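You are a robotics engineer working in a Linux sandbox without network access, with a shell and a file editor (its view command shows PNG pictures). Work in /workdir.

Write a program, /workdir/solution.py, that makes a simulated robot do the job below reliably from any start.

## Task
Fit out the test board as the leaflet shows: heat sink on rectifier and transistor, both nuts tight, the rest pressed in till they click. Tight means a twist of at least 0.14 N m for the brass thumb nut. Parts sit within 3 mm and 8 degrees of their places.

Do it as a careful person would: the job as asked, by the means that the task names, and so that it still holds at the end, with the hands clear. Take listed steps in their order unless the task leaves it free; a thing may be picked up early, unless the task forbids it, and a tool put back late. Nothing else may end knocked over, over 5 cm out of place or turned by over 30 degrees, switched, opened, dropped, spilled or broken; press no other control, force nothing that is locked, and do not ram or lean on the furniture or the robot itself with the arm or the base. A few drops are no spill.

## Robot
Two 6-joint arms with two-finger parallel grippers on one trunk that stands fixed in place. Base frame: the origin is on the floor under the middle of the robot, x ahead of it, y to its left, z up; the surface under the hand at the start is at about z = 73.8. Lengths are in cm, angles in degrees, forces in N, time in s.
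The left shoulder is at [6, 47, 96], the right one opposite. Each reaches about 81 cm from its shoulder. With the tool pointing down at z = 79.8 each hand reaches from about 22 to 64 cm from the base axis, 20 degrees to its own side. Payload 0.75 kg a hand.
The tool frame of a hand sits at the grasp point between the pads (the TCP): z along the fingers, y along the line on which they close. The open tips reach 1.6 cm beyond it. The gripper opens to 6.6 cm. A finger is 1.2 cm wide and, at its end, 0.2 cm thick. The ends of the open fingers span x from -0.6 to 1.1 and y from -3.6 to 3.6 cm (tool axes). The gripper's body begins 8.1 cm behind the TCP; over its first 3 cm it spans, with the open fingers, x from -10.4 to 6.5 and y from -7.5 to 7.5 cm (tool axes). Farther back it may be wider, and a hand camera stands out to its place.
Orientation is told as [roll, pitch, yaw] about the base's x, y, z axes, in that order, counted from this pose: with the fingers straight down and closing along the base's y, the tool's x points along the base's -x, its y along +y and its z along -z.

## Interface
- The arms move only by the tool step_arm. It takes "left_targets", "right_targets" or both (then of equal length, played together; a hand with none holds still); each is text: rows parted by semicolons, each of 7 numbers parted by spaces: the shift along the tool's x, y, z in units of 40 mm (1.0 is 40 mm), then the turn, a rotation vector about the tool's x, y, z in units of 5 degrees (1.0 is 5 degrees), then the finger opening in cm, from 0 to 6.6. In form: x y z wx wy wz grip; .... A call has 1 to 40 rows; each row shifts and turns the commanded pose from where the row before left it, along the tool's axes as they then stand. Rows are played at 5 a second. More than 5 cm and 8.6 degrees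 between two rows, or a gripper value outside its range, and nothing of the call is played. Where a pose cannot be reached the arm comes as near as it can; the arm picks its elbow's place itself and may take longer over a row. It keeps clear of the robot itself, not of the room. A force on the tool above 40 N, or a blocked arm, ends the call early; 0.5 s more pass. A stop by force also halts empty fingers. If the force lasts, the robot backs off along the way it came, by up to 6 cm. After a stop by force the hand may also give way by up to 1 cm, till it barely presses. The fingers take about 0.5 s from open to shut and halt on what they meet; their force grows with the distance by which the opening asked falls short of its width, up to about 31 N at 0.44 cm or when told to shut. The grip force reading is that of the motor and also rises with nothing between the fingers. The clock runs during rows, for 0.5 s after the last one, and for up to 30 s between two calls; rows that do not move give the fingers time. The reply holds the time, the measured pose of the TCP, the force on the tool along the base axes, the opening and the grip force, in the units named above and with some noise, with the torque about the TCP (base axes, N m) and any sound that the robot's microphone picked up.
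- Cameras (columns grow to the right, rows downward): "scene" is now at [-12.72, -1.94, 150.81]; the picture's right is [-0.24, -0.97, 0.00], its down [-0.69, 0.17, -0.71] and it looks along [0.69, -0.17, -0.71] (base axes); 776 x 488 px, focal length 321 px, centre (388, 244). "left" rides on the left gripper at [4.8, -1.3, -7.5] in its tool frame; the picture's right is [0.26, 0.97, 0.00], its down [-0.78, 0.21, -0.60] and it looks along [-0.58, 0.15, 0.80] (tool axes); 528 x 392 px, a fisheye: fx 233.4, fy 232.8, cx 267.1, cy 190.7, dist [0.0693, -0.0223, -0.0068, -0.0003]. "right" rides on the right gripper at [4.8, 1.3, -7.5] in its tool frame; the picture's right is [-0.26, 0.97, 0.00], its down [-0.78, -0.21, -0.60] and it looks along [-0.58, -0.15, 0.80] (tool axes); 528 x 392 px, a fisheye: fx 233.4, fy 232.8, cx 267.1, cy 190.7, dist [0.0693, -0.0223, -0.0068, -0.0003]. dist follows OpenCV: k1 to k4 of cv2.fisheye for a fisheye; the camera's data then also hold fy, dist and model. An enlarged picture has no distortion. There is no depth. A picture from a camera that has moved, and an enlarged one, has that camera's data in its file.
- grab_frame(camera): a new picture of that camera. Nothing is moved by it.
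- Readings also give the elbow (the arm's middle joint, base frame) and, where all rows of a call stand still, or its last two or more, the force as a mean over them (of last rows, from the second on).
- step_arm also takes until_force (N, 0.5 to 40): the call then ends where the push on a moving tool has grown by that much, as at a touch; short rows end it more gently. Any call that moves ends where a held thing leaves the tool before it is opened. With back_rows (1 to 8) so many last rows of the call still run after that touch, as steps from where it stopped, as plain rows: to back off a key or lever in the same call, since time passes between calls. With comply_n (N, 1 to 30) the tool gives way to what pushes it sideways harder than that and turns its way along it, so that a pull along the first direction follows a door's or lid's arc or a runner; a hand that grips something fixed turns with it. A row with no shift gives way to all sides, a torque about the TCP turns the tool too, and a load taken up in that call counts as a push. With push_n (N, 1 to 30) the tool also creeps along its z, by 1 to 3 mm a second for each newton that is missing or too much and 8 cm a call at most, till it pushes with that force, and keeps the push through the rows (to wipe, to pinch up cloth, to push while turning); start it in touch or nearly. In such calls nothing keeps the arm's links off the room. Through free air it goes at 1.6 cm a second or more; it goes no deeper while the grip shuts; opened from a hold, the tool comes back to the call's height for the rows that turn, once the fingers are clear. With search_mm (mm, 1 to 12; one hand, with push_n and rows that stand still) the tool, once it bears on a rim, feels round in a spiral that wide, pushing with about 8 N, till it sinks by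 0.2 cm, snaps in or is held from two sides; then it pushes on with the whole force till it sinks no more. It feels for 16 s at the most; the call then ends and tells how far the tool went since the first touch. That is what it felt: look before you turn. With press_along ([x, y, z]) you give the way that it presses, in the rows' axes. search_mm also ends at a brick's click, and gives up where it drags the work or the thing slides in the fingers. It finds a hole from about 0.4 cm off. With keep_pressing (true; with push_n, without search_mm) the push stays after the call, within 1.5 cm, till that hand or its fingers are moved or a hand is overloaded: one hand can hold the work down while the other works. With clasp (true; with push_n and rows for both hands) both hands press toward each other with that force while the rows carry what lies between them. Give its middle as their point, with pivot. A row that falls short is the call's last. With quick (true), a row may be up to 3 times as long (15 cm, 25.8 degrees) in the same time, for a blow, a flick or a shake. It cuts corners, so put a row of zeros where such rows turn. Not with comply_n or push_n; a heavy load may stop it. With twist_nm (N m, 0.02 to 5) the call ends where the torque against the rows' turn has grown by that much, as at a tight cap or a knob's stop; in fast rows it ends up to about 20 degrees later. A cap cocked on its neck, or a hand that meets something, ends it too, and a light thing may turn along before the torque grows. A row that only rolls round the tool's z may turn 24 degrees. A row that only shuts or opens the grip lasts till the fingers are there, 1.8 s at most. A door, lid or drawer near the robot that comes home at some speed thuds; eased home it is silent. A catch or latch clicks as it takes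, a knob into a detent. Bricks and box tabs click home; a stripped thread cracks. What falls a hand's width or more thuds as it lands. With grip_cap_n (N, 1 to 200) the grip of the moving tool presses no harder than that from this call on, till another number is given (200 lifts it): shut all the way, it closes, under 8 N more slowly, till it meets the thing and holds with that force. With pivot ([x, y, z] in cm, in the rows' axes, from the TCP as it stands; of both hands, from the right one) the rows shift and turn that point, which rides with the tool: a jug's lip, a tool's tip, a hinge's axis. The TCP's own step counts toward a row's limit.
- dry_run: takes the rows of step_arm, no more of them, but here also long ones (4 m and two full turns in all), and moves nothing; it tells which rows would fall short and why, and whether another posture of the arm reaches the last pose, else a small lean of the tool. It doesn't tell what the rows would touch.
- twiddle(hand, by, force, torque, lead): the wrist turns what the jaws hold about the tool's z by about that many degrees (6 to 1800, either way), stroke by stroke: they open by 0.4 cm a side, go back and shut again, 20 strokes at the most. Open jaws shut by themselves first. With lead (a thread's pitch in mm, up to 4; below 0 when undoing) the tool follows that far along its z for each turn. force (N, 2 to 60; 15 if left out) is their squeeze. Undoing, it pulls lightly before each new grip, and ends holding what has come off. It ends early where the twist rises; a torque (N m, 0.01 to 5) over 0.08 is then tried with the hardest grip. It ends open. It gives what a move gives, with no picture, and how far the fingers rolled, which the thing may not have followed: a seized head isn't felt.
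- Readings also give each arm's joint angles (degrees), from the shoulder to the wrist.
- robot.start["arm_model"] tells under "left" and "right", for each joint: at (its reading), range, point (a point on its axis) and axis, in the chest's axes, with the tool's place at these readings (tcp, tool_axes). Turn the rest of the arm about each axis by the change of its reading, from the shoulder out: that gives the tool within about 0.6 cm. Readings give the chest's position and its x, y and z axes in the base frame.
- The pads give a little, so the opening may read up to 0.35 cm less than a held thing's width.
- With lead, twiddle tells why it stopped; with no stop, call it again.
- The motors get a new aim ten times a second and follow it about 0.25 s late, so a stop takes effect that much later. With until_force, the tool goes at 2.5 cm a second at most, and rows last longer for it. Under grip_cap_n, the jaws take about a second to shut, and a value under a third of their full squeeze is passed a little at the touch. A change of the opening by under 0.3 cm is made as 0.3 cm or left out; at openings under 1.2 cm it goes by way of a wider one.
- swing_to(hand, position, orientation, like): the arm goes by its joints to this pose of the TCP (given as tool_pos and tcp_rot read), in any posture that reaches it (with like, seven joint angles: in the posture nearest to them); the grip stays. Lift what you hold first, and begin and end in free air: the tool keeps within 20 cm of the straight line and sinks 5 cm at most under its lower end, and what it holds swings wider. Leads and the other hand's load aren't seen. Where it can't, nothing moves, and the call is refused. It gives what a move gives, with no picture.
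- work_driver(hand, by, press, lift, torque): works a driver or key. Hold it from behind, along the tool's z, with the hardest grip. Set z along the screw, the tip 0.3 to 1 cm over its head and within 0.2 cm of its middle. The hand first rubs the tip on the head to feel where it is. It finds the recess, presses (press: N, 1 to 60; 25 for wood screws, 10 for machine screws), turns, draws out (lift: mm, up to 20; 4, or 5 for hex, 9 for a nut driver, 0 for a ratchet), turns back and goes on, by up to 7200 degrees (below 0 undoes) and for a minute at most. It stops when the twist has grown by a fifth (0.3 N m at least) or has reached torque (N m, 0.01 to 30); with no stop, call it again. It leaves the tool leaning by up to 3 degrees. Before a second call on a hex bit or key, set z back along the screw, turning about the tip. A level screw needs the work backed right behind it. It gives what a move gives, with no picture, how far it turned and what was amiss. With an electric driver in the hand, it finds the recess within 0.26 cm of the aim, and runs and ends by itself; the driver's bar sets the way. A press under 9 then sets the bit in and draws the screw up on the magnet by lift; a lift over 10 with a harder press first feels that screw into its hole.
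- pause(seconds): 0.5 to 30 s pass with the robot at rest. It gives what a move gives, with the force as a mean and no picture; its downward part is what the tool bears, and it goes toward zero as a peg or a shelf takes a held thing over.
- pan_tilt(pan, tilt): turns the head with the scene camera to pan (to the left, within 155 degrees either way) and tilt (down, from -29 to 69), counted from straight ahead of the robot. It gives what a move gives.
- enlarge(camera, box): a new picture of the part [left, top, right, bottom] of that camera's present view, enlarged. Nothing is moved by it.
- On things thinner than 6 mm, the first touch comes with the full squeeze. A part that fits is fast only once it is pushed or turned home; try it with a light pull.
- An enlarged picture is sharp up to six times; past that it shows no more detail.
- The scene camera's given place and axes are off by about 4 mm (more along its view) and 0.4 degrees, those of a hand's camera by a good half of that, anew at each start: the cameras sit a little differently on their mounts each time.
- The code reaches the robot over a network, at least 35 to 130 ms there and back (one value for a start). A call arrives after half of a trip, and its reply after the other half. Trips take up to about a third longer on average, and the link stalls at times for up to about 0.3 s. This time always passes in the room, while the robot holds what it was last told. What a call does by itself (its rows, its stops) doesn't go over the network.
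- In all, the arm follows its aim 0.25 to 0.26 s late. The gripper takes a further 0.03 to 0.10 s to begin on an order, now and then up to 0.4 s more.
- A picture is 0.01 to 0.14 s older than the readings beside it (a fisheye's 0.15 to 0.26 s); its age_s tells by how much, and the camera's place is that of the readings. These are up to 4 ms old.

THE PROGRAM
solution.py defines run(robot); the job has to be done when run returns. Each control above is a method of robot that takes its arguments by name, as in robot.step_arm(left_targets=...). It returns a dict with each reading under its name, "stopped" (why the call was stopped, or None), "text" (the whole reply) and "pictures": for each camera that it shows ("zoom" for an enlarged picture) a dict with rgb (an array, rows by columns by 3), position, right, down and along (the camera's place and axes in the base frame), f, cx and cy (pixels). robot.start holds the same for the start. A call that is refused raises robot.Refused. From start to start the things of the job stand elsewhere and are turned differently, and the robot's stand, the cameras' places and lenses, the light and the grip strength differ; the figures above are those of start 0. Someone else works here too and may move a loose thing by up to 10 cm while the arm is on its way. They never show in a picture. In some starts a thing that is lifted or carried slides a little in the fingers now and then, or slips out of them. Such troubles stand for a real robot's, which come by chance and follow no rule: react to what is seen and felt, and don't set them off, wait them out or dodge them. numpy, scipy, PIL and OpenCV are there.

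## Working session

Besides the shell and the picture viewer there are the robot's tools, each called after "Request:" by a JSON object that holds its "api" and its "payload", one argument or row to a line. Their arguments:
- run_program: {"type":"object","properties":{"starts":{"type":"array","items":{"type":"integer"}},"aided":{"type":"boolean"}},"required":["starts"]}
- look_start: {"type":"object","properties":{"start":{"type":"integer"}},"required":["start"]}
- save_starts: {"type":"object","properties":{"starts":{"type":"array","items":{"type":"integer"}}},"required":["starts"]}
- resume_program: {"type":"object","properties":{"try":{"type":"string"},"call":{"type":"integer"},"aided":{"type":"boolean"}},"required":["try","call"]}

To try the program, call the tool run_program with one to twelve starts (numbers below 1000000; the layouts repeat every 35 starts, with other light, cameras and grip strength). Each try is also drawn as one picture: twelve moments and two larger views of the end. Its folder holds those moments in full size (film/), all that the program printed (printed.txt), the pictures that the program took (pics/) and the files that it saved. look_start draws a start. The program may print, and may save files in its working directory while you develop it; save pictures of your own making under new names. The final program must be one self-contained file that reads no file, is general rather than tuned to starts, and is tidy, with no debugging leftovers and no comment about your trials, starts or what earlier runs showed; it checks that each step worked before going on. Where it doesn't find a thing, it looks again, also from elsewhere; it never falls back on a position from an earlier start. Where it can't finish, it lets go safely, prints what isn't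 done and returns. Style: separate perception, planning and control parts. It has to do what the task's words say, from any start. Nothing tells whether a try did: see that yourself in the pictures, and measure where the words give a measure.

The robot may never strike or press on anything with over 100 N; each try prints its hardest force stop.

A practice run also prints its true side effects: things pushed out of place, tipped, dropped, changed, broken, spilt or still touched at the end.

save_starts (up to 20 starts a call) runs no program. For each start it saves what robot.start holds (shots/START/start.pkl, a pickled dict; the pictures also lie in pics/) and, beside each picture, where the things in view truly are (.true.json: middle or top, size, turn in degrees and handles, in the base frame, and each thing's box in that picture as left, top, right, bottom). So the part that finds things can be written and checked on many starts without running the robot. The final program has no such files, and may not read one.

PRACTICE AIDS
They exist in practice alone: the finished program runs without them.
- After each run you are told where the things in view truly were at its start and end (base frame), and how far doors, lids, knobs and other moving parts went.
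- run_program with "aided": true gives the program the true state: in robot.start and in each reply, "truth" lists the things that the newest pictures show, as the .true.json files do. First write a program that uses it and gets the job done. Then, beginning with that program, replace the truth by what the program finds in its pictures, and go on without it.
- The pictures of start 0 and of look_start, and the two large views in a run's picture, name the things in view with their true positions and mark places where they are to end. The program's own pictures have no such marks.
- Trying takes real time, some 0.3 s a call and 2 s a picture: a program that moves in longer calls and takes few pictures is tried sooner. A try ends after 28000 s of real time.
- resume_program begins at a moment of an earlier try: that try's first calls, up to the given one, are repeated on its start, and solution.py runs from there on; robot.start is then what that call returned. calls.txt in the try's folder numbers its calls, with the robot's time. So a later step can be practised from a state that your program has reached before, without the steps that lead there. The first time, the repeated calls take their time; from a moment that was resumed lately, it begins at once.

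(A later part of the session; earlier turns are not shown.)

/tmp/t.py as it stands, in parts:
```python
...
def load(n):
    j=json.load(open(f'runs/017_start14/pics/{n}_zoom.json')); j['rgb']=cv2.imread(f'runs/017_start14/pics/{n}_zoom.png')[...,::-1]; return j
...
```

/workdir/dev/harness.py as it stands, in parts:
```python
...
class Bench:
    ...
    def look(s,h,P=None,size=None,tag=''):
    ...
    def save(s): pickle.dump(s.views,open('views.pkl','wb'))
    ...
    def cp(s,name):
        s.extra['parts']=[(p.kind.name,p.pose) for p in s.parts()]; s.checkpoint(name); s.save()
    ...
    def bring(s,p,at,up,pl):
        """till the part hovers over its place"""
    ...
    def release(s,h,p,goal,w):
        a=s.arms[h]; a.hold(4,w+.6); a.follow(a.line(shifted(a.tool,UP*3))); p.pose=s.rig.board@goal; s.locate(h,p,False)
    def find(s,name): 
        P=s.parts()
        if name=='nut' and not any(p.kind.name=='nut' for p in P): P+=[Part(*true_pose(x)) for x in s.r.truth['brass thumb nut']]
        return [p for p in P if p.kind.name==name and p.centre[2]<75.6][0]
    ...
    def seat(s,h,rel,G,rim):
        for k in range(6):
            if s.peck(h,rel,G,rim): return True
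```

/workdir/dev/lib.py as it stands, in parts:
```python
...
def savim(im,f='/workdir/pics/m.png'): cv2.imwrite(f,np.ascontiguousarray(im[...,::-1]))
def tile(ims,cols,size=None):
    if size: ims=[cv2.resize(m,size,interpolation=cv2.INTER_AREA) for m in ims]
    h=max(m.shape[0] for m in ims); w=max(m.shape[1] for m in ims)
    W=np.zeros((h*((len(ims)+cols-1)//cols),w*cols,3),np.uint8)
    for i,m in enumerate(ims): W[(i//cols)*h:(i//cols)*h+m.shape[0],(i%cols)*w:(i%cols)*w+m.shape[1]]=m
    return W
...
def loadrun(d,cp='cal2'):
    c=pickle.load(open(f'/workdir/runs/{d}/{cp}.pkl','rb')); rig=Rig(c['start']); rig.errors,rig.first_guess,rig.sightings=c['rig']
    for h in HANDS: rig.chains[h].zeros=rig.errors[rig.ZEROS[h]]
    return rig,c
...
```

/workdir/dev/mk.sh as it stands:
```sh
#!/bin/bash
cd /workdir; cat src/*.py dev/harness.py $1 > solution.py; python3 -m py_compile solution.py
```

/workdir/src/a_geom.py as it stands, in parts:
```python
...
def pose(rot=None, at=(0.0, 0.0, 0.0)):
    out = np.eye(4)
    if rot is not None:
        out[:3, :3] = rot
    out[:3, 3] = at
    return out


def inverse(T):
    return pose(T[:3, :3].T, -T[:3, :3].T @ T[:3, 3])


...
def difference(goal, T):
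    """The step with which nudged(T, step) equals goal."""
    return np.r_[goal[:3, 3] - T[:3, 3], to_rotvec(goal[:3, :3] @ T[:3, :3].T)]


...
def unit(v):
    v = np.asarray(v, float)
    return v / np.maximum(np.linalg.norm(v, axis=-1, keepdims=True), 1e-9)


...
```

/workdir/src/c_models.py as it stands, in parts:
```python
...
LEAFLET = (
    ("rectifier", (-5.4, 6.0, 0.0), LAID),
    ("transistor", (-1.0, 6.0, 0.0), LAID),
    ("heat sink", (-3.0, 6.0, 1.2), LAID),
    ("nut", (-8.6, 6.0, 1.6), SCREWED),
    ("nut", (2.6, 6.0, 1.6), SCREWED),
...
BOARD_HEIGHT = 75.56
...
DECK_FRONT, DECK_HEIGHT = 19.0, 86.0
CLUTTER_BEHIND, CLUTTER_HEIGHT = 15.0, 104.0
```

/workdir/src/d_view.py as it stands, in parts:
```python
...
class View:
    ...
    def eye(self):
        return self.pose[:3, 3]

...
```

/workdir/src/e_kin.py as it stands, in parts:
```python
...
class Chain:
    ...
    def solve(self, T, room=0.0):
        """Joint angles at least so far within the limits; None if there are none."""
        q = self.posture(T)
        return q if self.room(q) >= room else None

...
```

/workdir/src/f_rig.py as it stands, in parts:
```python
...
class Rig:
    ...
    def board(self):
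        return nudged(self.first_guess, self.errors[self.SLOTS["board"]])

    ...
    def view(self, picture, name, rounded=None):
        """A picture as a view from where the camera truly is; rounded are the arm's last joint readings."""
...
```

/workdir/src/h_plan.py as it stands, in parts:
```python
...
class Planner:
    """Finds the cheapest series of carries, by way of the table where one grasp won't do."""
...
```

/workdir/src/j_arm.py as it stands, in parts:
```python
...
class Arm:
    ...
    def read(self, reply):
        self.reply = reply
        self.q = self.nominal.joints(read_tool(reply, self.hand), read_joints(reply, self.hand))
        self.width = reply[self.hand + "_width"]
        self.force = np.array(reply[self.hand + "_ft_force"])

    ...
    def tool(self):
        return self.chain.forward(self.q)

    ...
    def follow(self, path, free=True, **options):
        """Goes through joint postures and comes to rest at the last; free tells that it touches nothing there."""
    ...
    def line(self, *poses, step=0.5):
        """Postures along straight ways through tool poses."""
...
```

```bash
cd /workdir && cat src/h_plan.py dev/harness.py dev/lib.py dev/e11.py
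```

```text
# =============================================================================================
# Planning: free space, grasps and regrasps
# =============================================================================================

def skin(solids, spacing):
    """Points spread over the faces of solids."""
    points = []
    for solid in solids:
        for a, b, c in solid.corners[solid.hull.simplices]:
            count = math.ceil(max(norm(b - a), norm(c - a), norm(c - b)) / spacing * 2)
            points += [a + (b - a) * i / count + (c - a) * j / count
                       for i in range(count + 1) for j in range(count + 1 - i)]
    points = np.array(points)
    _, first = np.unique(np.floor(points / spacing), axis=0, return_index=True)
    return np.vstack([points[first]] + [solid.corners for solid in solids])


BLADE_POINTS = skin(FINGERS[1][:1], 0.3)
BLADE_POINTS = BLADE_POINTS[BLADE_POINTS[:, 2] > -2.5]
FINGER_POINTS = np.vstack([BLADE_POINTS, skin(FINGERS[1], 1.0)])
PALM_POINTS = skin(PALM + [LENS], 1.5)


def finger_points(opening, points=FINGER_POINTS):
    points = points + (0.0, opening / 2, 0.0)
    return np.vstack([points, points * (1, -1, 1)])


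class Terrain:
    """The height of everything on the table, seen from above."""

    CELL, LOW, HIGH = 0.1, np.array([0.0, -80.0]), np.array([90.0, 70.0])

    def __init__(self, board, parts, floor=TABLE_HEIGHT):
        self.heights = np.full(np.round((self.HIGH - self.LOW) / self.CELL).astype(int), floor, np.float32)
        self.widened = {}
        bodies = [apply(board, body.corners) for body in BOARD_BODIES]
        bodies += [apply(part.pose, solid.corners) for part in parts for solid in part.kind.solids]
        for corners in sorted(bodies, key=lambda corners: corners[:, 2].max()):
            outline = cv2.convexHull(np.int32((corners[:, 1::-1] - self.LOW[::-1]) / self.CELL * 16))
            cv2.fillConvexPoly(self.heights, outline, max(float(corners[:, 2].max()), floor), cv2.LINE_8, 4)
        self.heights[:round(DECK_FRONT / self.CELL)] = DECK_HEIGHT
        self.heights[round((board[0, 3] + CLUTTER_BEHIND) / self.CELL):] = CLUTTER_HEIGHT

    def over(self, points, margin):
        """How far points lie above everything within a margin around them, less that margin."""
        if margin not in self.widened:
            cells = 2 * round(margin / self.CELL) + 1
            form = cv2.MORPH_ELLIPSE if margin < 1 else cv2.MORPH_RECT
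            self.widened[margin] = cv2.dilate(self.heights, cv2.getStructuringElement(form, (cells, cells)))
        cells = np.rint((points[..., :2] - self.LOW) / self.CELL).astype(int)
        cells = np.clip(cells, 0, np.array(self.heights.shape) - 1)
        return points[..., 2] - self.widened[margin][cells[..., 0], cells[..., 1]] - margin

    def crowding(self, tools, opening):
        """A cost for how near the gripper comes to things at each tool pose; infinite if it touches."""
        fingers, palm = apply_each(tools, finger_points(opening)), apply_each(tools, PALM_POINTS)
        cost = np.zeros(len(tools))
        for points, margin, price in ((fingers, 0.0, np.inf), (fingers, 0.1, 0.8), (fingers, 0.2, 0.25),
                                      (fingers, 0.4, 0.1), (palm, 0.3, np.inf), (palm, 0.8, 0.4)):
            cost[self.over(points, margin).min(1) < 0] += price
        return cost


class Grasps:
    """All ways to hold a kind of part: the tool's poses in the part's frame, widths and costs."""

    def __init__(self, kind):
        found = []
        for height, x, y, cost in kind.grips:
            across, width = unit((x, y, 0.0)), 2 * math.hypot(x, y)
            blades = finger_points(width + 0.1, BLADE_POINTS)
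            for angle, side in itertools.product(range(-180, 180, 5), (1, -1)):
                along = from_rotvec(across * angle) @ -UP
                rot = np.column_stack([np.cross(side * across, along), side * across, along])
                tool = pose(rot, UP * height + 0.08 * along - rot @ TIP)
                if all(solid.depth(apply(tool, blades)).min() > 0 for solid in kind.solids):
                    found.append((tool, width, cost))
        self.tools, self.widths, self.costs = (np.array(column) for column in zip(*found))


class Transfer:
    """One carry: which hand takes a part at which pose, how, and the pose at which it sets it down."""

    def __init__(self, hand, grasp, width, start, end):
        self.hand, self.grasp, self.width, self.start, self.end = hand, grasp, width, start, end


class Planner:
    """Finds the cheapest series of carries, by way of the table where one grasp won't do."""

    ROOM_TO_PICK, ROOM_TO_FREE = 0.9, 0.5
    CARRY_COST = 1.5

    def __init__(self, rig):
        self.rig = rig
        self.grasps = {}

    def strain(self, hand, tools, pressing):
        """A cost for leaning far and for nearing the joints' limits; infinite if out of reach."""
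        chain = self.rig.chains[hand]
        q = chain.posture(tools)
        room = chain.room(q)
        lean = np.degrees(np.arccos(np.clip(-tools[..., 2, 2], -1, 1)))
        cost = (lean / 70) ** 2 + np.maximum(0, 1 - room / (12 if pressing else 7)) ** 2 * 2
        return np.where((room > 0.0) & (lean < 64), cost, np.inf)

    def options(self, kind, poses, terrain, spare, pressing=False):
        """Cost of each grasp by each hand at each pose of a part, and the like pose that gives it."""
        grasps = self.grasps[kind]
        tools = poses[:, None, None] @ kind.alike[:, None] @ grasps.tools
        costs = np.stack([self.strain(hand, tools, pressing) for hand in HANDS], 1)
        lowest = apply_each(tools[..., 2:3, :][..., [0, 0, 0], :], KEEL)[..., 0].min(-1)
        costs[np.broadcast_to((lowest < TABLE_HEIGHT)[:, None], costs.shape)] = np.inf
        if terrain is not None:
            for width in np.unique(grasps.widths):
                chosen = np.isfinite(costs).any(1) & (grasps.widths == width)
                crowding = np.zeros(chosen.shape)
                crowding[chosen] = terrain.crowding(tools[chosen], min(width + spare, FULL_OPENING))
                costs += crowding[:, None]
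        if pressing:
            sight = unit(TIP - self.rig.mounts["left"][:3, 3] * (1, 0, 1))
            costs += (0.5 * (1 + tools[..., 2, :3] @ sight) ** 2)[:, None]
        return costs.min(2), costs.argmin(2)

    def staging_poses(self, kind, terrain):
        """Poses at which a part might be set down for another grasp, at the roomiest spots near the board."""
        board = self.rig.board[:3, 3]
        taken = (terrain.heights > terrain.heights.min() + 0.4).astype(np.uint8)
        free = cv2.distanceTransform(1 - taken, cv2.DIST_L2, 5) * terrain.CELL
        spots = []
        for y_from, y_to in ((-26, -10), (-10, 10), (10, 22)):
            xs, ys = np.meshgrid(board[0] + np.arange(-17.5, -2, 0.5), board[1] + np.arange(y_from, y_to, 0.5))
            cells = np.rint((np.stack([xs, ys]) - terrain.LOW[:, None, None]) / terrain.CELL).astype(int)
            merit = np.minimum(free[cells[0], cells[1]], norm(kind.size) / 2 + 3.0) - 0.02 * np.abs(ys)
            best = np.unravel_index(merit.argmax(), merit.shape)
            if free[tuple(cells[:, best[0], best[1]])] > norm(kind.size) / 2 + 0.6:
                spots.append((xs[best], ys[best], TABLE_HEIGHT))
        rests = [rest for rest in RESTS[kind] if rest[2, 2] > 0.9 or rest is RESTS[kind][0]]
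        return np.array([pose(turn("z", yaw), spot) @ rest for spot in spots for rest in rests
                         for yaw in (range(0, 360, 15) if kind.folds or rest[2, 2] < 0.9 else [0])])

    def first_transfer(self, part, goal, others, shunned=()):
        """The first carry on the best way of a part to a goal pose; None if there is no way."""
        kind = part.kind
        if kind not in self.grasps:
            self.grasps[kind] = Grasps(kind)
        grasps = self.grasps[kind]
        bottom = apply(part.pose, kind.corners)[:, 2].min()
        around = Terrain(self.rig.board, others, float(np.clip(bottom, TABLE_HEIGHT - 0.3, TABLE_HEIGHT)))
        terrain = Terrain(self.rig.board, others)
        here, here_alike = self.options(kind, part.pose[None], around, self.ROOM_TO_PICK)
        there, _ = self.options(kind, goal[None], terrain, self.ROOM_TO_FREE, True)
        poses, ends, end_alike, onward = goal[None], there, _, np.zeros(1)
        carry = grasps.costs + self.CARRY_COST
        if (here + there + carry).min() > 2 * self.CARRY_COST + 0.3:
            stages = self.staging_poses(kind, terrain)
            if len(stages):
                costs, alike = self.options(kind, stages, terrain, self.ROOM_TO_PICK)
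                rest = (costs + there + carry).min((1, 2))
                for _ in range(2):
                    rest = np.minimum(rest, (costs + carry + (costs + rest[:, None, None]).min(0)).min((1, 2)))
                poses, ends = np.concatenate([poses, stages]), np.concatenate([ends, costs])
                end_alike, onward = np.concatenate([end_alike, alike]), np.r_[onward, rest]
        total = here + ends + carry + onward[:, None, None]
        end, hand, grasp = np.unravel_index(total.argmin(), total.shape)
        if not np.isfinite(total.min()):
            return None
        transfer = Transfer(HANDS[hand], grasps.tools[grasp], grasps.widths[grasp],
                            part.pose @ kind.alike[here_alike[0, hand, grasp]],
                            poses[end] @ kind.alike[end_alike[end, hand, grasp]])
        transfer.final, transfer.cost = end == 0, total.min()
        return transfer


def route(chain, q, goal, terrain, points, margin=1.2):
    """Postures from q to a goal posture: straight up, over all that is in the way, and straight down.

    points, in the tool frame, are kept clear of the terrain. None if the arm can't rise high enough.
    """
    ends = [chain.forward(q), chain.forward(goal)]
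    count = 3 + int(max(np.abs(goal - q).max() / 5, norm(ends[1][:3, 3] - ends[0][:3, 3]) / 2.5))
    shares = (1 - np.cos(np.linspace(0, np.pi, count))) / 2
    tools = np.array([chain.forward(q + share * (goal - q)) for share in shares])
    lifts = np.maximum(0, -terrain.over(apply_each(tools, points), margin).min(1))
    lifts = np.max([np.pad(lifts, 2, "edge")[i:i + count] for i in range(5)], 0)
    lifts = np.max(lifts - 0.8 * np.abs(np.subtract.outer(range(count), range(count))), 1)
    rising, sinking = (np.linspace(0, lift, 1 + math.ceil(lift / 0.9))[:-1] for lift in lifts[[0, -1]])
    tools = np.array([shifted(ends[0], UP * lift) for lift in rising[1:]]
                     + [shifted(T, UP * lift) for T, lift in zip(tools, lifts)]
                     + [shifted(ends[1], UP * lift) for lift in sinking[::-1]])
    return tools, chain.posture(tools)


KEEL = Solid(np.vstack([solid.corners for solid in PALM + [LENS]])).corners
import pickle,os,sys,time
np.set_printoptions(suppress=True,linewidth=200,precision=2)
class Tap:
    """logs every call"""
    def __init__(s,robot): s._r=robot; s.start=robot.start; s.Refused=robot.Refused; s.n=0; s.truth={}; s.last=robot.start; s.note(robot.start)
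    def note(s,r):
        s.now=r.get('truth') or []
        for x in s.now: s.truth.setdefault(x['name'],[]); s.truth[x['name']]=[y for y in s.truth[x['name']] if norm(np.subtract(y['centre'],x['centre']))>2]+[x]
    def __getattr__(s,name):
        def call(**kw):
            r=getattr(s._r,name)(**kw); s.n+=1; s.note(r)
            if 'left_tool_pos' in r:
                s.last=r
                ex=[l for l in r['text'].split('\n') if l and not l.startswith(('left_','right_','clock','chest','head','left joints','right joints'))]
                if ex or r['stopped']: print('  [%d %s]'%(s.n,name),r['stopped'] or '',' '.join(ex)[:300])
            return r
        return call
NAMES={'bridge rectifier':'rectifier','power transistor':'transistor','long heat sink':'heat sink','choke coil':'choke','black box capacitor':'black capacitor','grey box capacitor':'grey capacitor','small transformer':'transformer','yellow box capacitor':'yellow capacitor','plug-in relay':'relay','blue can capacitor':'blue can','purple can capacitor':'purple can','fuse carrier':'fuse carrier','control card':'control card','round buzzer':'buzzer','brass thumb nut':'nut'}
def true_pose(x,sign=1):
    k=KINDS[NAMES[x['name']]]; R=turn('z',x['yaw'])@turn('x',sign*x['tilt'])
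    return k,pose(R,np.array(x['centre'])-R@k.middle)
def lean_pose(tip,azimuth,lean,flip=False):
    """tool whose fingers point along azimuth, leaning; unflipped has the fisheye on the lower (near) side"""
    R=turn('z',azimuth)@turn('y',-lean)@TOOL_DOWN@turn('z',180*flip)
    return pose(R,np.array(tip)-R@TIP)
class Bench:
    def __init__(s,robot,state=None):
        s.r=Tap(robot); s.views=[]
        if state:
            s.rig,arms,s.r.truth,s.extra=pickle.load(open(state,'rb')) if 0 else s.load(state)
        else: s.rig=Rig(robot.start); s.extra={}
        s.arms={h:Arm(s.r,s.rig,h) for h in HANDS}
        if state:
            for h in HANDS:
                a=s.arms[h]; c,a.opening,x=arms[h]; a.command=c if c.ndim==2 else a.nominal.forward(c)
                if c.ndim==2: a.bias,a.doubt=x
    def load(s,f):
        d=pickle.load(open(f,'rb')); rig=Rig(d['start']); rig.errors,rig.first_guess,rig.sightings=d['rig']
        for h in HANDS: rig.chains[h].zeros=rig.errors[rig.ZEROS[h]]
        s.start0=d['start']; s.r.n=d['n']
        return rig,d['arms'],d['truth'],d['extra']
    def checkpoint(s,name):
        pickle.dump(dict(start=getattr(s,'start0',s.r.start),rig=(s.rig.errors,s.rig.first_guess,s.rig.sightings),arms={h:(a.command,a.opening,(a.bias,a.doubt)) for h,a in s.arms.items()},truth=s.r.truth,extra=s.extra,n=s.r.n),open(name+'.pkl','wb'))
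        print('checkpoint',name,'call',s.r.n)
    def look(s,h,P=None,size=None,tag=''):
        if P is None: pic=s.r.grab_frame(camera=h)['pictures'][h]
        else:
            st=getattr(s,'start0',s.r.start)
            v=View(s.extra['scene'] if h=='scene' else st['pictures'][h]); v.pose=s.rig.camera(h,v.pose if h=='scene' else s.arms[h].q)
            u=v.project(P); half=size/2/norm(P-v.eye)*v.focal[0]; hw=np.array([half*(1.59 if h=='scene' else 1),half])
            hw=np.minimum(hw,v.size[1]/2-1) if h!='scene' else hw
            u=np.clip(u,hw,v.size-hw)
            pic=s.r.enlarge(camera=h,box=[int(x) for x in np.r_[u-hw,u+hw]])['pictures']['zoom']; pic['box']=np.r_[u-hw,u+hw]
        v=s.rig.view(pic,h,None if h=='scene' else s.arms[h].q)
        if h!='scene':
            a=s.arms[h]; T=a.tool
            v.blockers=[(T@pose(None,[0,k*a.width/2,0]),FINGERS[k],.12) for k in (1,-1)]
        s.views.append((tag,h,pic,None if h=='scene' else s.arms[h].q,None if h=='scene' else s.arms[h].width,s.r.now))
        return v
    def save(s): pickle.dump(s.views,open('views.pkl','wb'))
    def go(s,h,T,z=88,grip=None):
        a=s.arms[h]; q1=a.chain.solve(T,-1)
        assert q1 is not None,(h,T[:3,3],a.chain.posture(T))
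        q0=a.q; n=int(max(np.abs(q1-q0).max()/5,norm(T[:3,3]-a.tool[:3,3])/2.5))+2; path=[]
        h0,h1=a.tool[2,3],T[2,3]
        for i,q in enumerate(np.linspace(q0,q1,n+1)[1:]):
            U=a.chain.forward(q); want=min(z,h0+2*(i+1),h1+2*(n-1-i))
            if U[2,3]<want:
                q2=a.chain.solve(shifted(U,UP*(want-U[2,3])),-1); q=q if q2 is None else q2
            path.append(q)
        if grip is not None: a.opening=grip
        a.follow(path)
    def board_view(s,h,T=None,size=24,rough=False):
        P=s.rig.board[:3,3]; v=s.look(h,P,size,'board'); T=s.rig.board
        if rough: T=search_board(v,T,(4,4),range(-9,10)); T=fit_shape([v],BOARD_SHAPE,T,[1,1,.05,.5,.5,5],(.5,.4,.3,.3)).pose
        f=fit_shape([v],BOARD_SHAPE,T,[1,1,1,5,5,5],(.4,.3,.3,.2,.2,.12,.08,.05,.05))
        if f.support<.5: print('board',h,difference(f.pose,s.rig.board),round(f.support,2),round(f.length))
        if f.support>.45: s.rig.add(v,f); s.rig.solve()
    def calibrate(s):
        v=s.rig.view(s.r.start['pictures']['scene'],'scene')
        s.rig.first_guess=search_board(v,pose(turn('z',-90),[52,5,BOARD_HEIGHT]),(20,14),range(-9,10,3))
        for h,y in zip(HANDS,(44,-44)): s.arms[h].swing(s.arms[h].chain.solve(pose(TOOL_DOWN,[30,y,106])))
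        s.head=s.r.pan_tilt(pan=math.degrees(math.atan2(s.rig.board[1,3]-9,s.rig.board[0,3])),tilt=53); s.scene=s.r.grab_frame(camera='scene')['pictures']['scene']; s.extra['scene']=s.scene
        s.board_view('scene',rough=True,size=22)
        P=s.rig.board[:3,3]
        for h,y in zip(HANDS,(44,-44)):
            a=s.arms[h]; az=math.degrees(math.atan2(*(P-a.chain.shoulder)[1::-1])); first=True
            for dist,pol,da,roll in ((26,45,0,0),(42,58,0,0),(19,25,0,0),(22,40,35,-40),(22,40,-35,40),(20,50,0,80),(24,30,0,165),(20,50,0,-80)):
                d=turn('z',az+da)@turn('y',-pol)@-UP
                R=turn('z',az+da)@turn('y',-pol)@TOOL_DOWN@turn('z',roll)@turn('y',30)
                T=pose(R,P-d*dist-R@s.rig.mount(h)[:3,3]); q=a.chain.solve(T,3)
                if q is None: continue
                s.go(h,T,86); s.board_view(h,rough=first or len(s.rig.sightings)<14); first=False
            s.go(h,pose(TOOL_DOWN,[30,y,106]))
        print(s.rig.board[:3,3],len(s.rig.sightings))
    # ---- first skills, with the truth as a first guess
    def parts(s):
        if 'parts' not in s.extra:
            s.extra['parts']=[(k.name,T) for k,T in (true_pose(x) for n,l in s.r.truth.items() for x in l if n in NAMES)]
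        if not hasattr(s,'_p'): s._p=[Part(KINDS[n],T) for n,T in s.extra['parts']]
        return s._p
    def cp(s,name):
        s.extra['parts']=[(p.kind.name,p.pose) for p in s.parts()]; s.checkpoint(name); s.save()
    def travel(s,h,T,skip=None,held=None,opening=None):
        a=s.arms[h]; q=a.chain.solve(T,-1); assert q is not None,a.chain.posture(T)
        pts=np.vstack([finger_points(a.width),finger_points(opening or a.width),PALM_POINTS]+([apply(held,skin(skip.kind.solids,.5))] if held is not None else []))
        tools,path=route(a.chain,a.q,q,Terrain(s.rig.board,[p for p in s.parts() if p is not skip or held is None]),pts)
        assert np.isfinite(path).all()
        if np.abs(np.diff(path,axis=0)).max()>25: print('jump',np.abs(np.diff(path,axis=0)).max(0))
        if opening is not None: a.opening=opening
        return a.follow(path)
    def block(s,v,skip=()):
        v.blockers+=[(p.pose,p.kind.solids,.05) for p in s.parts() if p not in skip and norm(p.centre-v.eye)<30]
        return v
    def locate(s,h,p,wide=True):
        v=s.block(s.look(h,p.centre,norm(p.kind.size)+3.5,'hover'),[p]); best=None
        for d in ([(x,y,0) for x in(-.5,0,.5) for y in (-.5,0,.5)] if wide else [(0,0,0)]):
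            T0=p.pose.copy()
            f=fit_shape([v],p.kind.shape,shifted(T0,d),[1,1,.2,1,1,10],(.4,.3,.2,.12,.08,.05))
            if best is None or f.support>best.support: best=f
        print('  locate',p.kind.name,difference(best.pose,p.pose),round(best.support,2)); p.pose=best.pose
    def held_fit(s,v,h,p,rel):
        a=s.arms[h]; c=pose(None,p.kind.middle)
        f=fit_shape([v.within(a.chain.forward(v.reading))],p.kind.shape,rel,[.3,.2,.3,1.5,1.5,2],(.3,.2,.12,.08,.05,.05))
        print('  in hand',difference(f.pose,rel),round(f.support,2),round(f.length,1)); return f.pose
    def pick(s,p,tr):
        h=tr.hand; a=s.arms[h]; alike=inverse(p.pose)@tr.start; T=tr.start@tr.grasp
        up=apply(p.pose,p.kind.corners)[:,2].max()+1.3-apply(T,TIP)[2]
        s.travel(h,shifted(T,UP*up),opening=min(6.6,tr.width+1.0)); s.locate(h,p)
        T=p.pose@alike@tr.grasp; a.follow(a.line(shifted(T,UP*up),T))
        print('  arrive',apply(a.tool,TIP)-apply(T,TIP),difference(a.tool,T)[3:])
        a.hold(5,0); print('  width',a.width,tr.width,a.reply[h+'_grasp_force'])
        rel=inverse(a.tool)@p.pose@alike
        a.follow(a.line(shifted(a.tool,UP*2.5)))
        v=s.look(h,apply(a.tool@rel,p.kind.middle),norm(p.kind.size)+2.5,'held')
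        return s.held_fit(v,h,p,rel)
    def hover(s,h,p,rel,goal,up):
        a=s.arms[h]; s.travel(h,shifted(s.rig.board@goal@inverse(rel),UP*up),p,rel)
        return s.aim(h,p,rel,goal)
    def aim(s,h,p,rel,goal):
        a=s.arms[h]; v=s.block(s.look(h,apply(s.rig.board@goal,p.kind.middle),max(10,norm(p.kind.size)+3),'aim'),[p])
        rel=s.held_fit(v,h,p,rel); v.blockers.append((a.tool@rel,p.kind.solids,.1))
        f=fit_shape([v],BOARD_SHAPE,s.rig.board,[.3,.3,.2,.3,.3,.7],(.4,.3,.2,.12,.08,.05,.05))
        print('  board',difference(f.pose@goal,s.rig.board@goal),round(f.support,2),round(f.length),' part off',difference(a.tool@rel,f.pose@goal))
        return rel,f.pose
    def bring(s,p,at,up,pl):
        """till the part hovers over its place"""
        P=s.parts()
        for _ in range(3):
            tr=pl.first_transfer(p,s.rig.board@pose(None,at),[o for o in P if o is not p]); h=tr.hand; a=s.arms[h]
            print(p.kind.name,h,tr.final,round(tr.cost,2),'lean',round(angle_between((tr.start@tr.grasp)[:3,2],-UP)),round(angle_between((tr.end@tr.grasp)[:3,2],-UP)),'width',tr.width)
            o=s.arms['left' if h=='right' else 'right']
            if abs(o.tool[1,3])<40: s.travel(o.hand,pose(TOOL_DOWN,[30,44 if h=='right' else -44,102]))
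            rel=s.pick(p,tr); s.tr=tr; goal=inverse(s.rig.board)@tr.end
            if tr.final: break
            T=tr.end@inverse(rel); s.travel(h,shifted(T,UP*1),p,rel); a.follow(a.line(shifted(T,-UP*.05),step=.3),False)
            a.hold(4,tr.width+.8); p.pose=tr.end; a.follow(a.line(shifted(a.tool,UP*3)))
        rel,B=s.hover(h,p,rel,goal,up)
        s.extra['job']=(h,P.index(p),rel,B,goal,tr.width)
        return h,rel,B,goal
    def job(s):
        h,i,rel,B,goal,w=s.extra['job']; return h,s.arms[h],s.parts()[i],rel,B,goal,w
    def release(s,h,p,goal,w):
        a=s.arms[h]; a.hold(4,w+.6); a.follow(a.line(shifted(a.tool,UP*3))); p.pose=s.rig.board@goal; s.locate(h,p,False)
    def find(s,name): 
        P=s.parts()
        if name=='nut' and not any(p.kind.name=='nut' for p in P): P+=[Part(*true_pose(x)) for x in s.r.truth['brass thumb nut']]
        return [p for p in P if p.kind.name==name and p.centre[2]<75.6][0]
    def peck(s,h,rel,G,rim,off=(0,0),deep=.4):
        a=s.arms[h]; T=shifted(G@inverse(rel),[*off,0])
        a.follow(a.line(shifted(a.tool,UP*max(0,rim+.3-difference(a.tool@rel,G)[2])),shifted(T,UP*(rim+.4)),step=.4)); e0=difference(a.tool@rel,G)
        a.follow(a.line(shifted(T,UP*(rim+.25)),shifted(T,UP*(rim-deep)),step=.15),False); e=difference(a.tool@rel,G)
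        print('   peck',np.round(off,2),'hover',e0[:3],'end',e,'IN' if e[2]<rim-.2 else ''); return e[2]<rim-.2
    def seat(s,h,rel,G,rim):
        for k in range(6):
            if s.peck(h,rel,G,rim): return True
import glob,os,pickle,json,time
for _f in sorted(glob.glob('/workdir/src/*.py')):
    exec(compile(open(_f).read(),_f,'exec'))
np.set_printoptions(suppress=True,linewidth=200)
def draw(view,items,sc=2,crop=None):
    im=cv2.resize(np.clip(view.image,0,255).astype(np.uint8),None,fx=sc,fy=sc,interpolation=cv2.INTER_CUBIC)
    for shape,T,col in items:
        i,p,a,o=shape.seen_from(apply(inverse(T),view.eye))
        w=apply(T,p); w=w[view.shows(w)] if len(w) else w
        for u,v in (view.project(w)+0.5)*sc-0.5: cv2.circle(im,(int(u*16),int(v*16)),12,col,-1,cv2.LINE_AA,4)
    return im
def savim(im,f='/workdir/pics/m.png'): cv2.imwrite(f,np.ascontiguousarray(im[...,::-1]))
def tile(ims,cols,size=None):
    if size: ims=[cv2.resize(m,size,interpolation=cv2.INTER_AREA) for m in ims]
    h=max(m.shape[0] for m in ims); w=max(m.shape[1] for m in ims)
    W=np.zeros((h*((len(ims)+cols-1)//cols),w*cols,3),np.uint8)
    for i,m in enumerate(ims): W[(i//cols)*h:(i//cols)*h+m.shape[0],(i%cols)*w:(i%cols)*w+m.shape[1]]=m
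    return W
def Q(r,h): return np.delete(np.array(r[h+'_joint angles'],float),2)
NAMES={'bridge rectifier':'rectifier','power transistor':'transistor','long heat sink':'heat sink','choke coil':'choke','black box capacitor':'black capacitor','grey box capacitor':'grey capacitor','small transformer':'transformer','yellow box capacitor':'yellow capacitor','plug-in relay':'relay','blue can capacitor':'blue can','purple can capacitor':'purple can','fuse carrier':'fuse carrier','control card':'control card','round buzzer':'buzzer','brass thumb nut':'nut'}
def true_pose(x,sign=1):
    k=KINDS[NAMES[x['name']]]; R=turn('z',x['yaw'])@turn('x',sign*x['tilt'])
    return k,pose(R,np.array(x['centre'])-R@k.middle)
def loadrig(s):
    rig=Rig(pickle.load(open(f'/workdir/shots/{s}/start.pkl','rb'))); rig.errors,rig.first_guess=pickle.load(open(f'/workdir/dev/rig{s}.pkl','rb'))
    for h in HANDS: rig.chains[h].zeros=rig.errors[rig.ZEROS[h]]
    return rig
STARTS=[0,1,2,3,7,8,10,11,14,16]
def loadrun(d,cp='cal2'):
    c=pickle.load(open(f'/workdir/runs/{d}/{cp}.pkl','rb')); rig=Rig(c['start']); rig.errors,rig.first_guess,rig.sightings=c['rig']
    for h in HANDS: rig.chains[h].zeros=rig.errors[rig.ZEROS[h]]
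    return rig,c
def mkview(rig,rec):
    tag,h,pic,q,w,now=rec; v=rig.view(pic,h,q)
    if h!='scene':
        T=rig.chains[h].forward(v.reading); v.blockers=[(T@pose(None,[0,k*w/2,0]),FINGERS[k],.12) for k in (1,-1)]
    return v
def loadviews(d): return pickle.load(open(f'/workdir/runs/{d}/views.pkl','rb'))
def run(robot):
    b=Bench(robot,'/workdir/runs/012_start14/cal2.pkl'); pl=Planner(b.rig)
    b.look('scene',b.rig.board[:3,3]+[-14,3,-1],14); b.find('nut')
    for name,at,fix in LEAFLET[:3]:
        p=b.find(name); big=name=='heat sink'
        h,rel,B,goal=b.bring(p,at,2.2 if big else 1.3,pl); a=b.arms[h]; G=B@goal
        if name=='transistor':
            for off in [(x,0) for x in (-.3,-.2,-.1,.1,.2,.3)]+[(0,x) for x in (-.3,-.2,-.1,.1,.2,.3)]: b.peck(h,rel,G,.36,off)
            rel,B=b.aim(h,p,rel,goal); G=B@goal
        b.seat(h,rel,G,1.4 if big else .36)
        if big: a.follow(a.line(G@inverse(rel),step=.25),False); print(difference(a.tool@rel,G))
        b.release(h,p,goal,b.tr.width)
    b.cp('laid')
    p=b.find('nut'); b.bring(p,LEAFLET[3][1],2.0,pl); b.cp('nut')
```

```bash
cd /workdir && ls shots/0 shots/0/pics && python3 - <<'E'
import json,glob,collections
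d=collections.defaultdict(list)
for f in glob.glob('shots/*/**/*.true.json',recursive=True):
    j=json.load(open(f))
    l=j if isinstance(j,list) else j.get('things',j)
    for x in l: d[x['name']].append((f.split('/')[1],x))
for n,l in d.items(): print(n,len(l),{k:v for k,v in l[0][1].items() if k!='box'})
E
```

```text
shots/0:
pics
start.pkl

shots/0/pics:
000_left.json
000_left.png
000_left.true.json
000_right.json
000_right.png
000_right.true.json
000_scene.json
000_scene.png
000_scene.true.json
bridge rectifier 60 {'name': 'bridge rectifier', 'centre': [46.6, -24.2, 74.4], 'size': [2.8, 2.8, 1.2], 'yaw': 81.0, 'tilt': 0, 'foot_top_z': [73.8, 75.0]}
power transistor 60 {'name': 'power transistor', 'centre': [45.9, 34.0, 74.4], 'size': [3.6, 2.4, 1.2], 'yaw': -15.0, 'tilt': 0, 'foot_top_z': [73.8, 75.0]}
long heat sink 60 {'name': 'long heat sink', 'centre': [39.1, 10.0, 75.0], 'size': [13.4, 3.6, 2.5], 'yaw': -87.0, 'tilt': 0, 'foot_top_z': [73.8, 76.3]}
choke coil 60 {'name': 'choke coil', 'centre': [55.1, -12.3, 74.7], 'size': [3.2, 2.0, 3.8], 'yaw': -55.0, 'tilt': 95, 'foot_top_z': [73.5, 75.9]}
black box capacitor 120 {'name': 'black box capacitor', 'centre': [49.6, -4.0, 74.6], 'size': [3.6, 1.6, 2.6], 'yaw': -28.0, 'tilt': 90, 'foot_top_z': [73.8, 75.4]}
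grey box capacitor 60 {'name': 'grey box capacitor', 'centre': [56.5, -25.1, 74.8], 'size': [3.6, 2.2, 3.0], 'yaw': -2.0, 'tilt': 90, 'foot_top_z': [73.5, 76.0]}
small transformer 60 {'name': 'small transformer', 'centre': [56.9, -4.4, 75.1], 'size': [2.4, 2.2, 2.6], 'yaw': 98.0, 'tilt': 0, 'foot_top_z': [73.8, 76.4]}
yellow box capacitor 60 {'name': 'yellow box capacitor', 'centre': [34.2, 8.7, 74.4], 'size': [2.6, 1.3, 2.1], 'yaw': 114.0, 'tilt': 90, 'foot_top_z': [73.8, 75.1]}
plug-in relay 60 {'name': 'plug-in relay', 'centre': [42.8, -8.5, 74.8], 'size': [2.1, 1.7, 2.0], 'yaw': -18.0, 'tilt': 0, 'foot_top_z': [73.8, 75.8]}
blue can capacitor 120 {'name': 'blue can capacitor', 'centre': [41.9, -0.3, 74.6], 'size': [1.6, 1.6, 2.6], 'yaw': -12.0, 'tilt': 90, 'foot_top_z': [73.8, 75.4]}
purple can capacitor 60 {'name': 'purple can capacitor', 'centre': [35.0, 23.8, 74.4], 'size': [1.3, 1.3, 2.1], 'yaw': -38.0, 'tilt': 90, 'foot_top_z': [73.8, 75.1]}
fuse carrier 60 {'name': 'fuse carrier', 'centre': [33.4, -5.5, 74.4], 'size': [3.0, 1.2, 1.8], 'yaw': 76.0, 'tilt': 90, 'foot_top_z': [73.8, 75.0]}
control card 60 {'name': 'control card', 'centre': [47.4, -14.7, 74.2], 'size': [4.4, 1.0, 3.4], 'yaw': 13.0, 'tilt': 97, 'foot_top_z': [73.5, 74.9]}
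round buzzer 57 {'name': 'round buzzer', 'centre': [57.3, -17.7, 74.4], 'size': [1.5, 1.5, 1.5], 'yaw': -84.0, 'tilt': 13, 'foot_top_z': [73.5, 75.3]}
brass thumb nut 3 {'name': 'brass thumb nut', 'centre': [40.2, 21.2, 74.4], 'size': [2.1, 2.1, 1.2], 'yaw': -153.0, 'tilt': 0, 'foot_top_z': [73.8, 75.0]}
```

```bash
cd /workdir && python3 - <<'E'
exec(open('dev/lib.py').read())
ims=[cv2.imread(f'shots/{s}/pics/000_scene.png')[60:400,100:700,::-1] for s in (14,2,7,16)]
savim(tile([cv2.resize(m,None,fx=1.3,fy=1.3,interpolation=cv2.INTER_CUBIC) for m in ims],2))
E
```

```text
(no output)
```

View /workdir/pics/m.png

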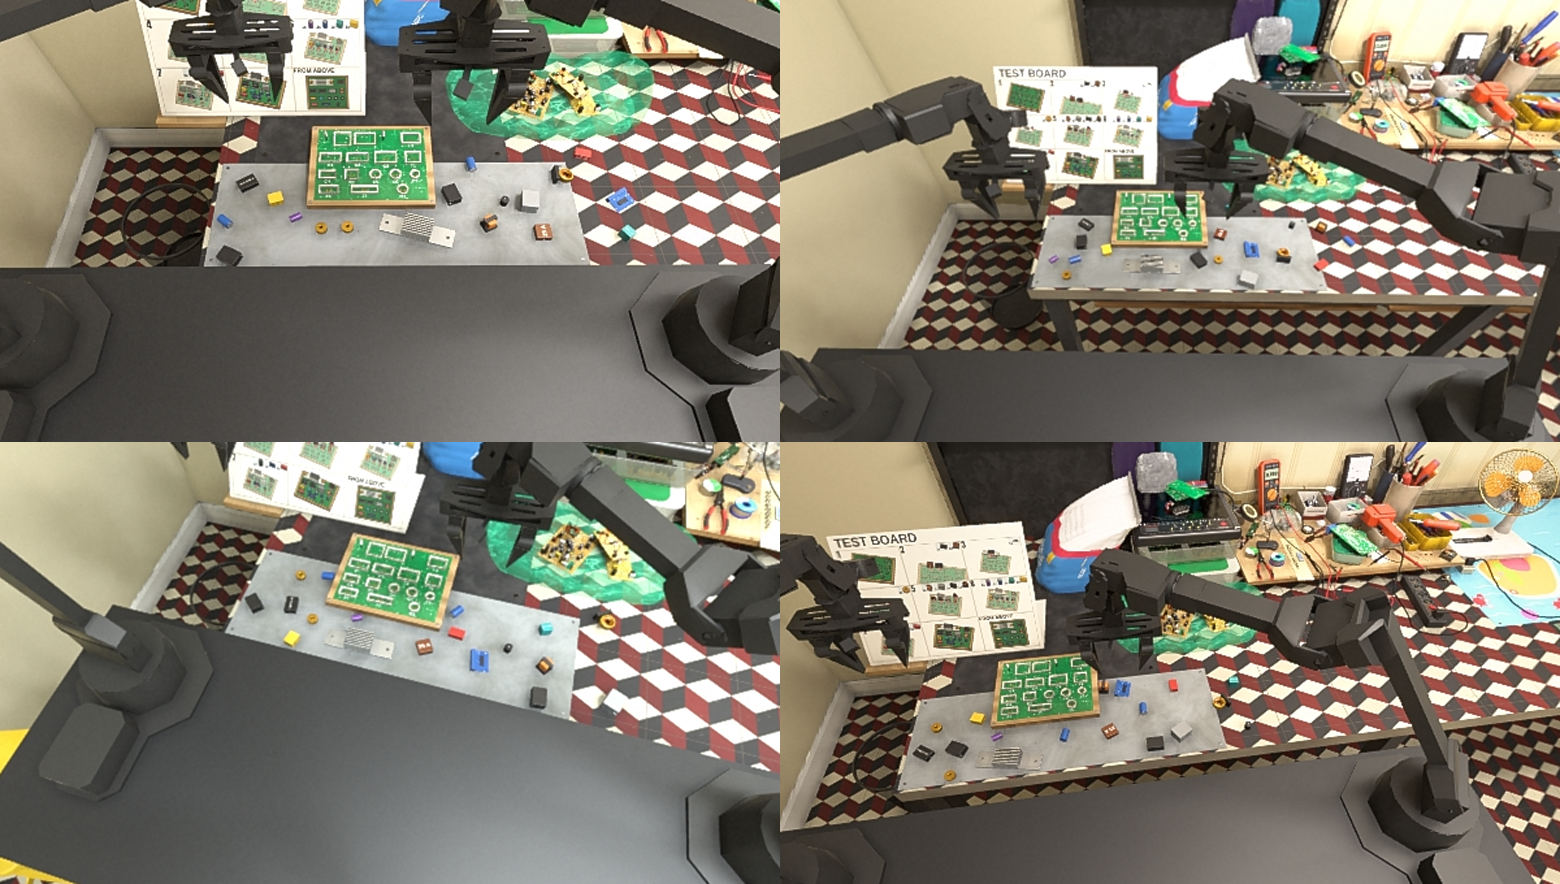

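```bash
cd /workdir && cat > /tmp/t.py <<'E'
exec(open('/workdir/dev/lib.py').read())
def ray(s,px):
    rig,c=loadrun(f'012_start{s}'); v=rig.view(c['start']['pictures']['scene'],'scene')
    d=v.pose[:3,:3]@np.r_[(np.array(px)-v.centre)/v.focal,1]; return v.eye-rig.board[:3,3]*[1,1,0],unit(d)
def tri(obs):
    A=np.zeros((3,3));b=np.zeros(3)
    for s,px in obs:
        o,d=ray(s,px); M=np.eye(3)-np.outer(d,d); A+=M; b+=M@o
    return np.linalg.solve(A,b).round(1)
f=lambda x,y,c,r:((x-780*c)/1.3+100,(y-442*r)/1.3+60)
print('top right',tri([(2,f(1157,67,1,0)),(16,f(1021,521,1,1))]))
print('top left',tri([(2,f(992,66,1,0)),(16,f(825,534,1,1))]))
print('bottom right',tri([(2,f(1161,184,1,0)),(16,f(1047,645,1,1)),(14,f(367,116,0,0)),(7,f(408,532,0,1))]))
print('bag front',tri([(2,f(1180,138,1,0)),(16,f(1066,591,1,1)),(14,f(395,45,0,0))]))
print('scrap',tri([(2,f(1318,182,1,0)),(16,f(1240,630,1,1)),(14,f(585,112,0,0)),(7,f(622,572,0,1))]))
E
python3 /tmp/t.py
```

```text
top right [ 29.4   1.1 100. ]
top left [32.3 45.2 98.5]
bottom right [14.   0.  74.1]
bag front [29.9 -5.7 78.3]
scrap [ 25.2 -52.   63.6]
```

```bash
cd /workdir && python3 - <<'E'
import re
p='src/c_models.py'; s=open(p).read()
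s=s.replace("CLUTTER_BEHIND, CLUTTER_HEIGHT = 15.0, 104.0","CLUTTER_BEHIND, CLUTTER_SLOPE, CLUTTER_HEIGHT = 12.5, 1.7, 104.0")
open(p,'w').write(s)
p='src/h_plan.py'; s=open(p).read()
s=s.replace("""        self.heights[round((board[0, 3] + CLUTTER_BEHIND) / self.CELL):] = CLUTTER_HEIGHT
""","""        behind = self.heights[round((board[0, 3] + CLUTTER_BEHIND) / self.CELL):]
        behind[:] = np.minimum(BOARD_HEIGHT + CLUTTER_SLOPE * self.CELL * np.arange(len(behind)), CLUTTER_HEIGHT)[:, None]
""")
open(p,'w').write(s)
E
cat > dev/e11.py <<'E'
def run(robot):
    b=Bench(robot,'/workdir/runs/012_start14/cal2.pkl'); pl=Planner(b.rig)
    b.look('scene',b.rig.board[:3,3]+[-14,3,-1],14); b.find('nut')
    try:
        for name,at,fix in LEAFLET[:3]:
            p=b.find(name); big=name=='heat sink'
            h,rel,B,goal=b.bring(p,at,2.2 if big else 1.3,pl); a=b.arms[h]; G=B@goal
            b.seat(h,rel,G,1.4 if big else .36)
            if big: a.follow(a.line(G@inverse(rel),step=.25),False); print(difference(a.tool@rel,G))
            b.release(h,p,goal,b.tr.width)
        b.cp('laid')
        p=b.find('nut'); b.bring(p,LEAFLET[3][1],2.0,pl); b.cp('nut')
    finally: b.save()
E
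dev/mk.sh dev/e11.py; ls runs | tail -8
```

```text
012_start3
012_start7
012_start8
013_start14
014_start14
015_start14
016_start14
017_start14
```

Request:
{"api": "resume_program", "payload": {
  "try": "runs/012_start14",
  "call": 38,
  "aided": true
}}

```text
start 14: the program ran to its end; ended at 280 s after 72 calls; force stops 0; side effects: tb nut is still touched; picture: runs/018_start14/film.png
truly, at the start (base frame, cm): bridge rectifier middle [28.7, -30.6, 74.4], turned 1.0 degrees; power transistor middle [39.7, 23.4, 74.4], turned -58.0 degrees; long heat sink middle [29.3, -8.2, 75.0], turned -107.0 degrees; choke coil middle [41.0, -36.5, 74.7], turned -5.0 degrees; black box capacitor middle [36.7, -14.9, 74.6], turned 19.0 degrees; black box capacitor middle [24.0, 24.5, 74.6], turned -116.0 degrees; grey box capacitor middle [34.9, -29.0, 74.9], turned 171.0 degrees; small transformer middle [30.4, -21.1, 75.1], turned 116.0 degrees; yellow box capacitor middle [36.0, 17.7, 74.4], turned 108.0 degrees; plug-in relay middle [28.2, -45.4, 74.5], turned 35.0 degrees; blue can capacitor middle [31.1, 26.3, 74.6], turned 51.0 degrees; blue can capacitor middle [43.7, -19.3, 74.6], turned -171.0 degrees; purple can capacitor middle [32.0, 13.7, 74.4], turned 118.0 degrees; fuse carrier middle [46.6, -41.6, 74.1], turned -107.0 degrees; control card middle [35.7, -46.5, 73.9], turned -59.0 degrees; round buzzer middle [35.2, -24.6, 74.5], turned 2.0 degrees
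truly, at the end (base frame, cm): bridge rectifier middle [49.3, 5.6, 76.2], turned 90.0 degrees; power transistor middle [49.3, 1.2, 76.2], turned -90.0 degrees; long heat sink middle [49.5, 3.4, 78.6], turned -88.0 degrees; choke coil middle [41.0, -36.5, 74.7], turned -5.0 degrees; black box capacitor middle [36.7, -14.9, 74.6], turned 19.0 degrees; black box capacitor middle [24.0, 24.5, 74.6], turned -116.0 degrees; grey box capacitor middle [34.9, -29.0, 74.9], turned 171.0 degrees; small transformer middle [30.4, -21.1, 75.1], turned 116.0 degrees; yellow box capacitor middle [36.0, 17.7, 74.4], turned 108.0 degrees; plug-in relay middle [28.2, -45.4, 74.5], turned 35.0 degrees; blue can capacitor middle [31.1, 26.3, 74.6], turned 51.0 degrees; blue can capacitor middle [43.7, -19.3, 74.6], turned -171.0 degrees; purple can capacitor middle [32.0, 13.7, 74.4], turned 118.0 degrees; fuse carrier middle [46.6, -41.6, 74.1], turned -107.0 degrees; control card middle [35.7, -46.5, 73.9], turned -59.0 degrees; round buzzer middle [35.2, -24.6, 74.5], turned 2.0 degrees
ctifier left True 1.65 lean 10 10 width 2.8
  locate rectifier [ 0.16  0.18 -0.34  0.29 -0.9   0.38] 0.97
  arrive [-0.01 -0.11  0.23] [-0.22 -0.25 -0.13]
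  width 2.7 2.8 33.3
  in hand [ 0.15 -0.11 -0.27  0.02  1.68 -0.01] 0.98 10.3
  in hand [-0.03 -0.    0.24  0.24  1.26  0.15] 0.93 10.6
  board [ 0.02  0.03 -0.03  0.09 -0.14  0.04] 0.91 16  part off [-0.05  0.01  1.36  0.12 -1.1   0.07]
   peck [0 0] hover [-0.08 -0.21  0.77] end [-0.1  -0.05 -0.02  0.2   0.12 -0.26] IN
  locate rectifier [ 0.07  0.03 -0.01  1.15  0.59 -0.13] 0.99
transistor left True 1.99 lean 20 20 width 2.4
  locate transistor [ 0.47 -0.35 -0.01  0.02 -0.06 -0.19] 0.98
  arrive [-0.08  0.06 -0.02] [-0.04 -0.04  0.1 ]
  width 2.28 2.4 32.7
  in hand [-0.12 -0.04 -0.05 -0.2   0.03 -0.05] 1.0 7.8
  in hand [ 0.    0.    0.02 -0.22  0.08 -0.02] 0.99 7.6
  board [ 0.    0.01 -0.03  0.13 -0.16 -0.03] 0.97 17  part off [-0.04  0.05  1.35 -0.06  0.37 -0.26]
   peck [0 0] hover [ 0.18 -0.03  0.79] end [-0.02 -0.04  0.18  0.1   0.04 -0.02] 
   peck [0 0] hover [-0.17 -0.03  0.58] end [-0.01 -0.04  0.18 -0.05 -0.01 -0.19] 
   peck [0 0] hover [0.04 0.07 0.85] end [ 0.16 -0.1   0.3  -0.44 -0.2  -0.01] 
   peck [0 0] hover [0.17 0.07 0.67] end [-0.04 -0.03  0.4  -0.08  0.11 -0.17] 
   peck [0 0] hover [0.02 0.07 0.68] end [ 0.01 -0.04  0.42  0.02  0.14 -0.19] 
   peck [0 0] hover [-0.02 -0.    0.93] end [ 0.09 -0.09  0.41 -0.16 -0.07 -0.1 ] 
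  locate transistor [-0.05  0.01 -0.09 -0.2  -0.62  0.09] 1.0
heat sink left True 1.62 lean 15 15 width 3.6
  locate heat sink [ 0.11 -0.17 -0.04  1.12 -0.07  0.23] 0.88
  arrive [-0.16  0.06  0.09] [ 0.05 -0.01 -0.06]
  width 3.53 3.6 32.9
  in hand [ 0.08  0.07 -0.   -3.83  0.03 -0.52] 0.68 117.3
  in hand [ 0.04 -0.02 -0.06  0.2  -0.65  0.33] 0.65 118.5
  board [-0.02 -0.01 -0.    0.19 -0.09  0.08] 0.95 72  part off [ 0.01  0.03  2.48  0.59  0.09 -0.27]
   peck [0 0] hover [-0.1   0.07  1.62] end [ 0.08 -0.1   1.19 -0.3  -0.08 -0.17] IN
[ 0.2  -0.14  1.15 -0.6  -0.33  0.01]
  locate heat sink [ 0.03  0.09 -0.42 -0.23 -0.03  0.7 ] 0.5
checkpoint laid call 102
nut left True 1.51 lean 0 0 width 2.1
  locate nut [ 0.3  -0.2  -0.02  0.42  0.24 -1.57] 0.84
  arrive [-0.14  0.08  0.13] [ 0.17  0.1  -0.14]
  width 1.98 2.1 33.0
  in hand [-0.01  0.13  0.01  0.11 -0.33  0.1 ] 0.74 6.5
  in hand [-0.01  0.   -0.   -0.09 -0.02  0.17] 0.85 7.0
  board [-0.02  0.02 -0.12 -0.01 -0.03  0.14] 0.98 8  part off [ 0.04  0.01  2.24 -0.02  0.22 -0.11]
checkpoint nut call 110
```

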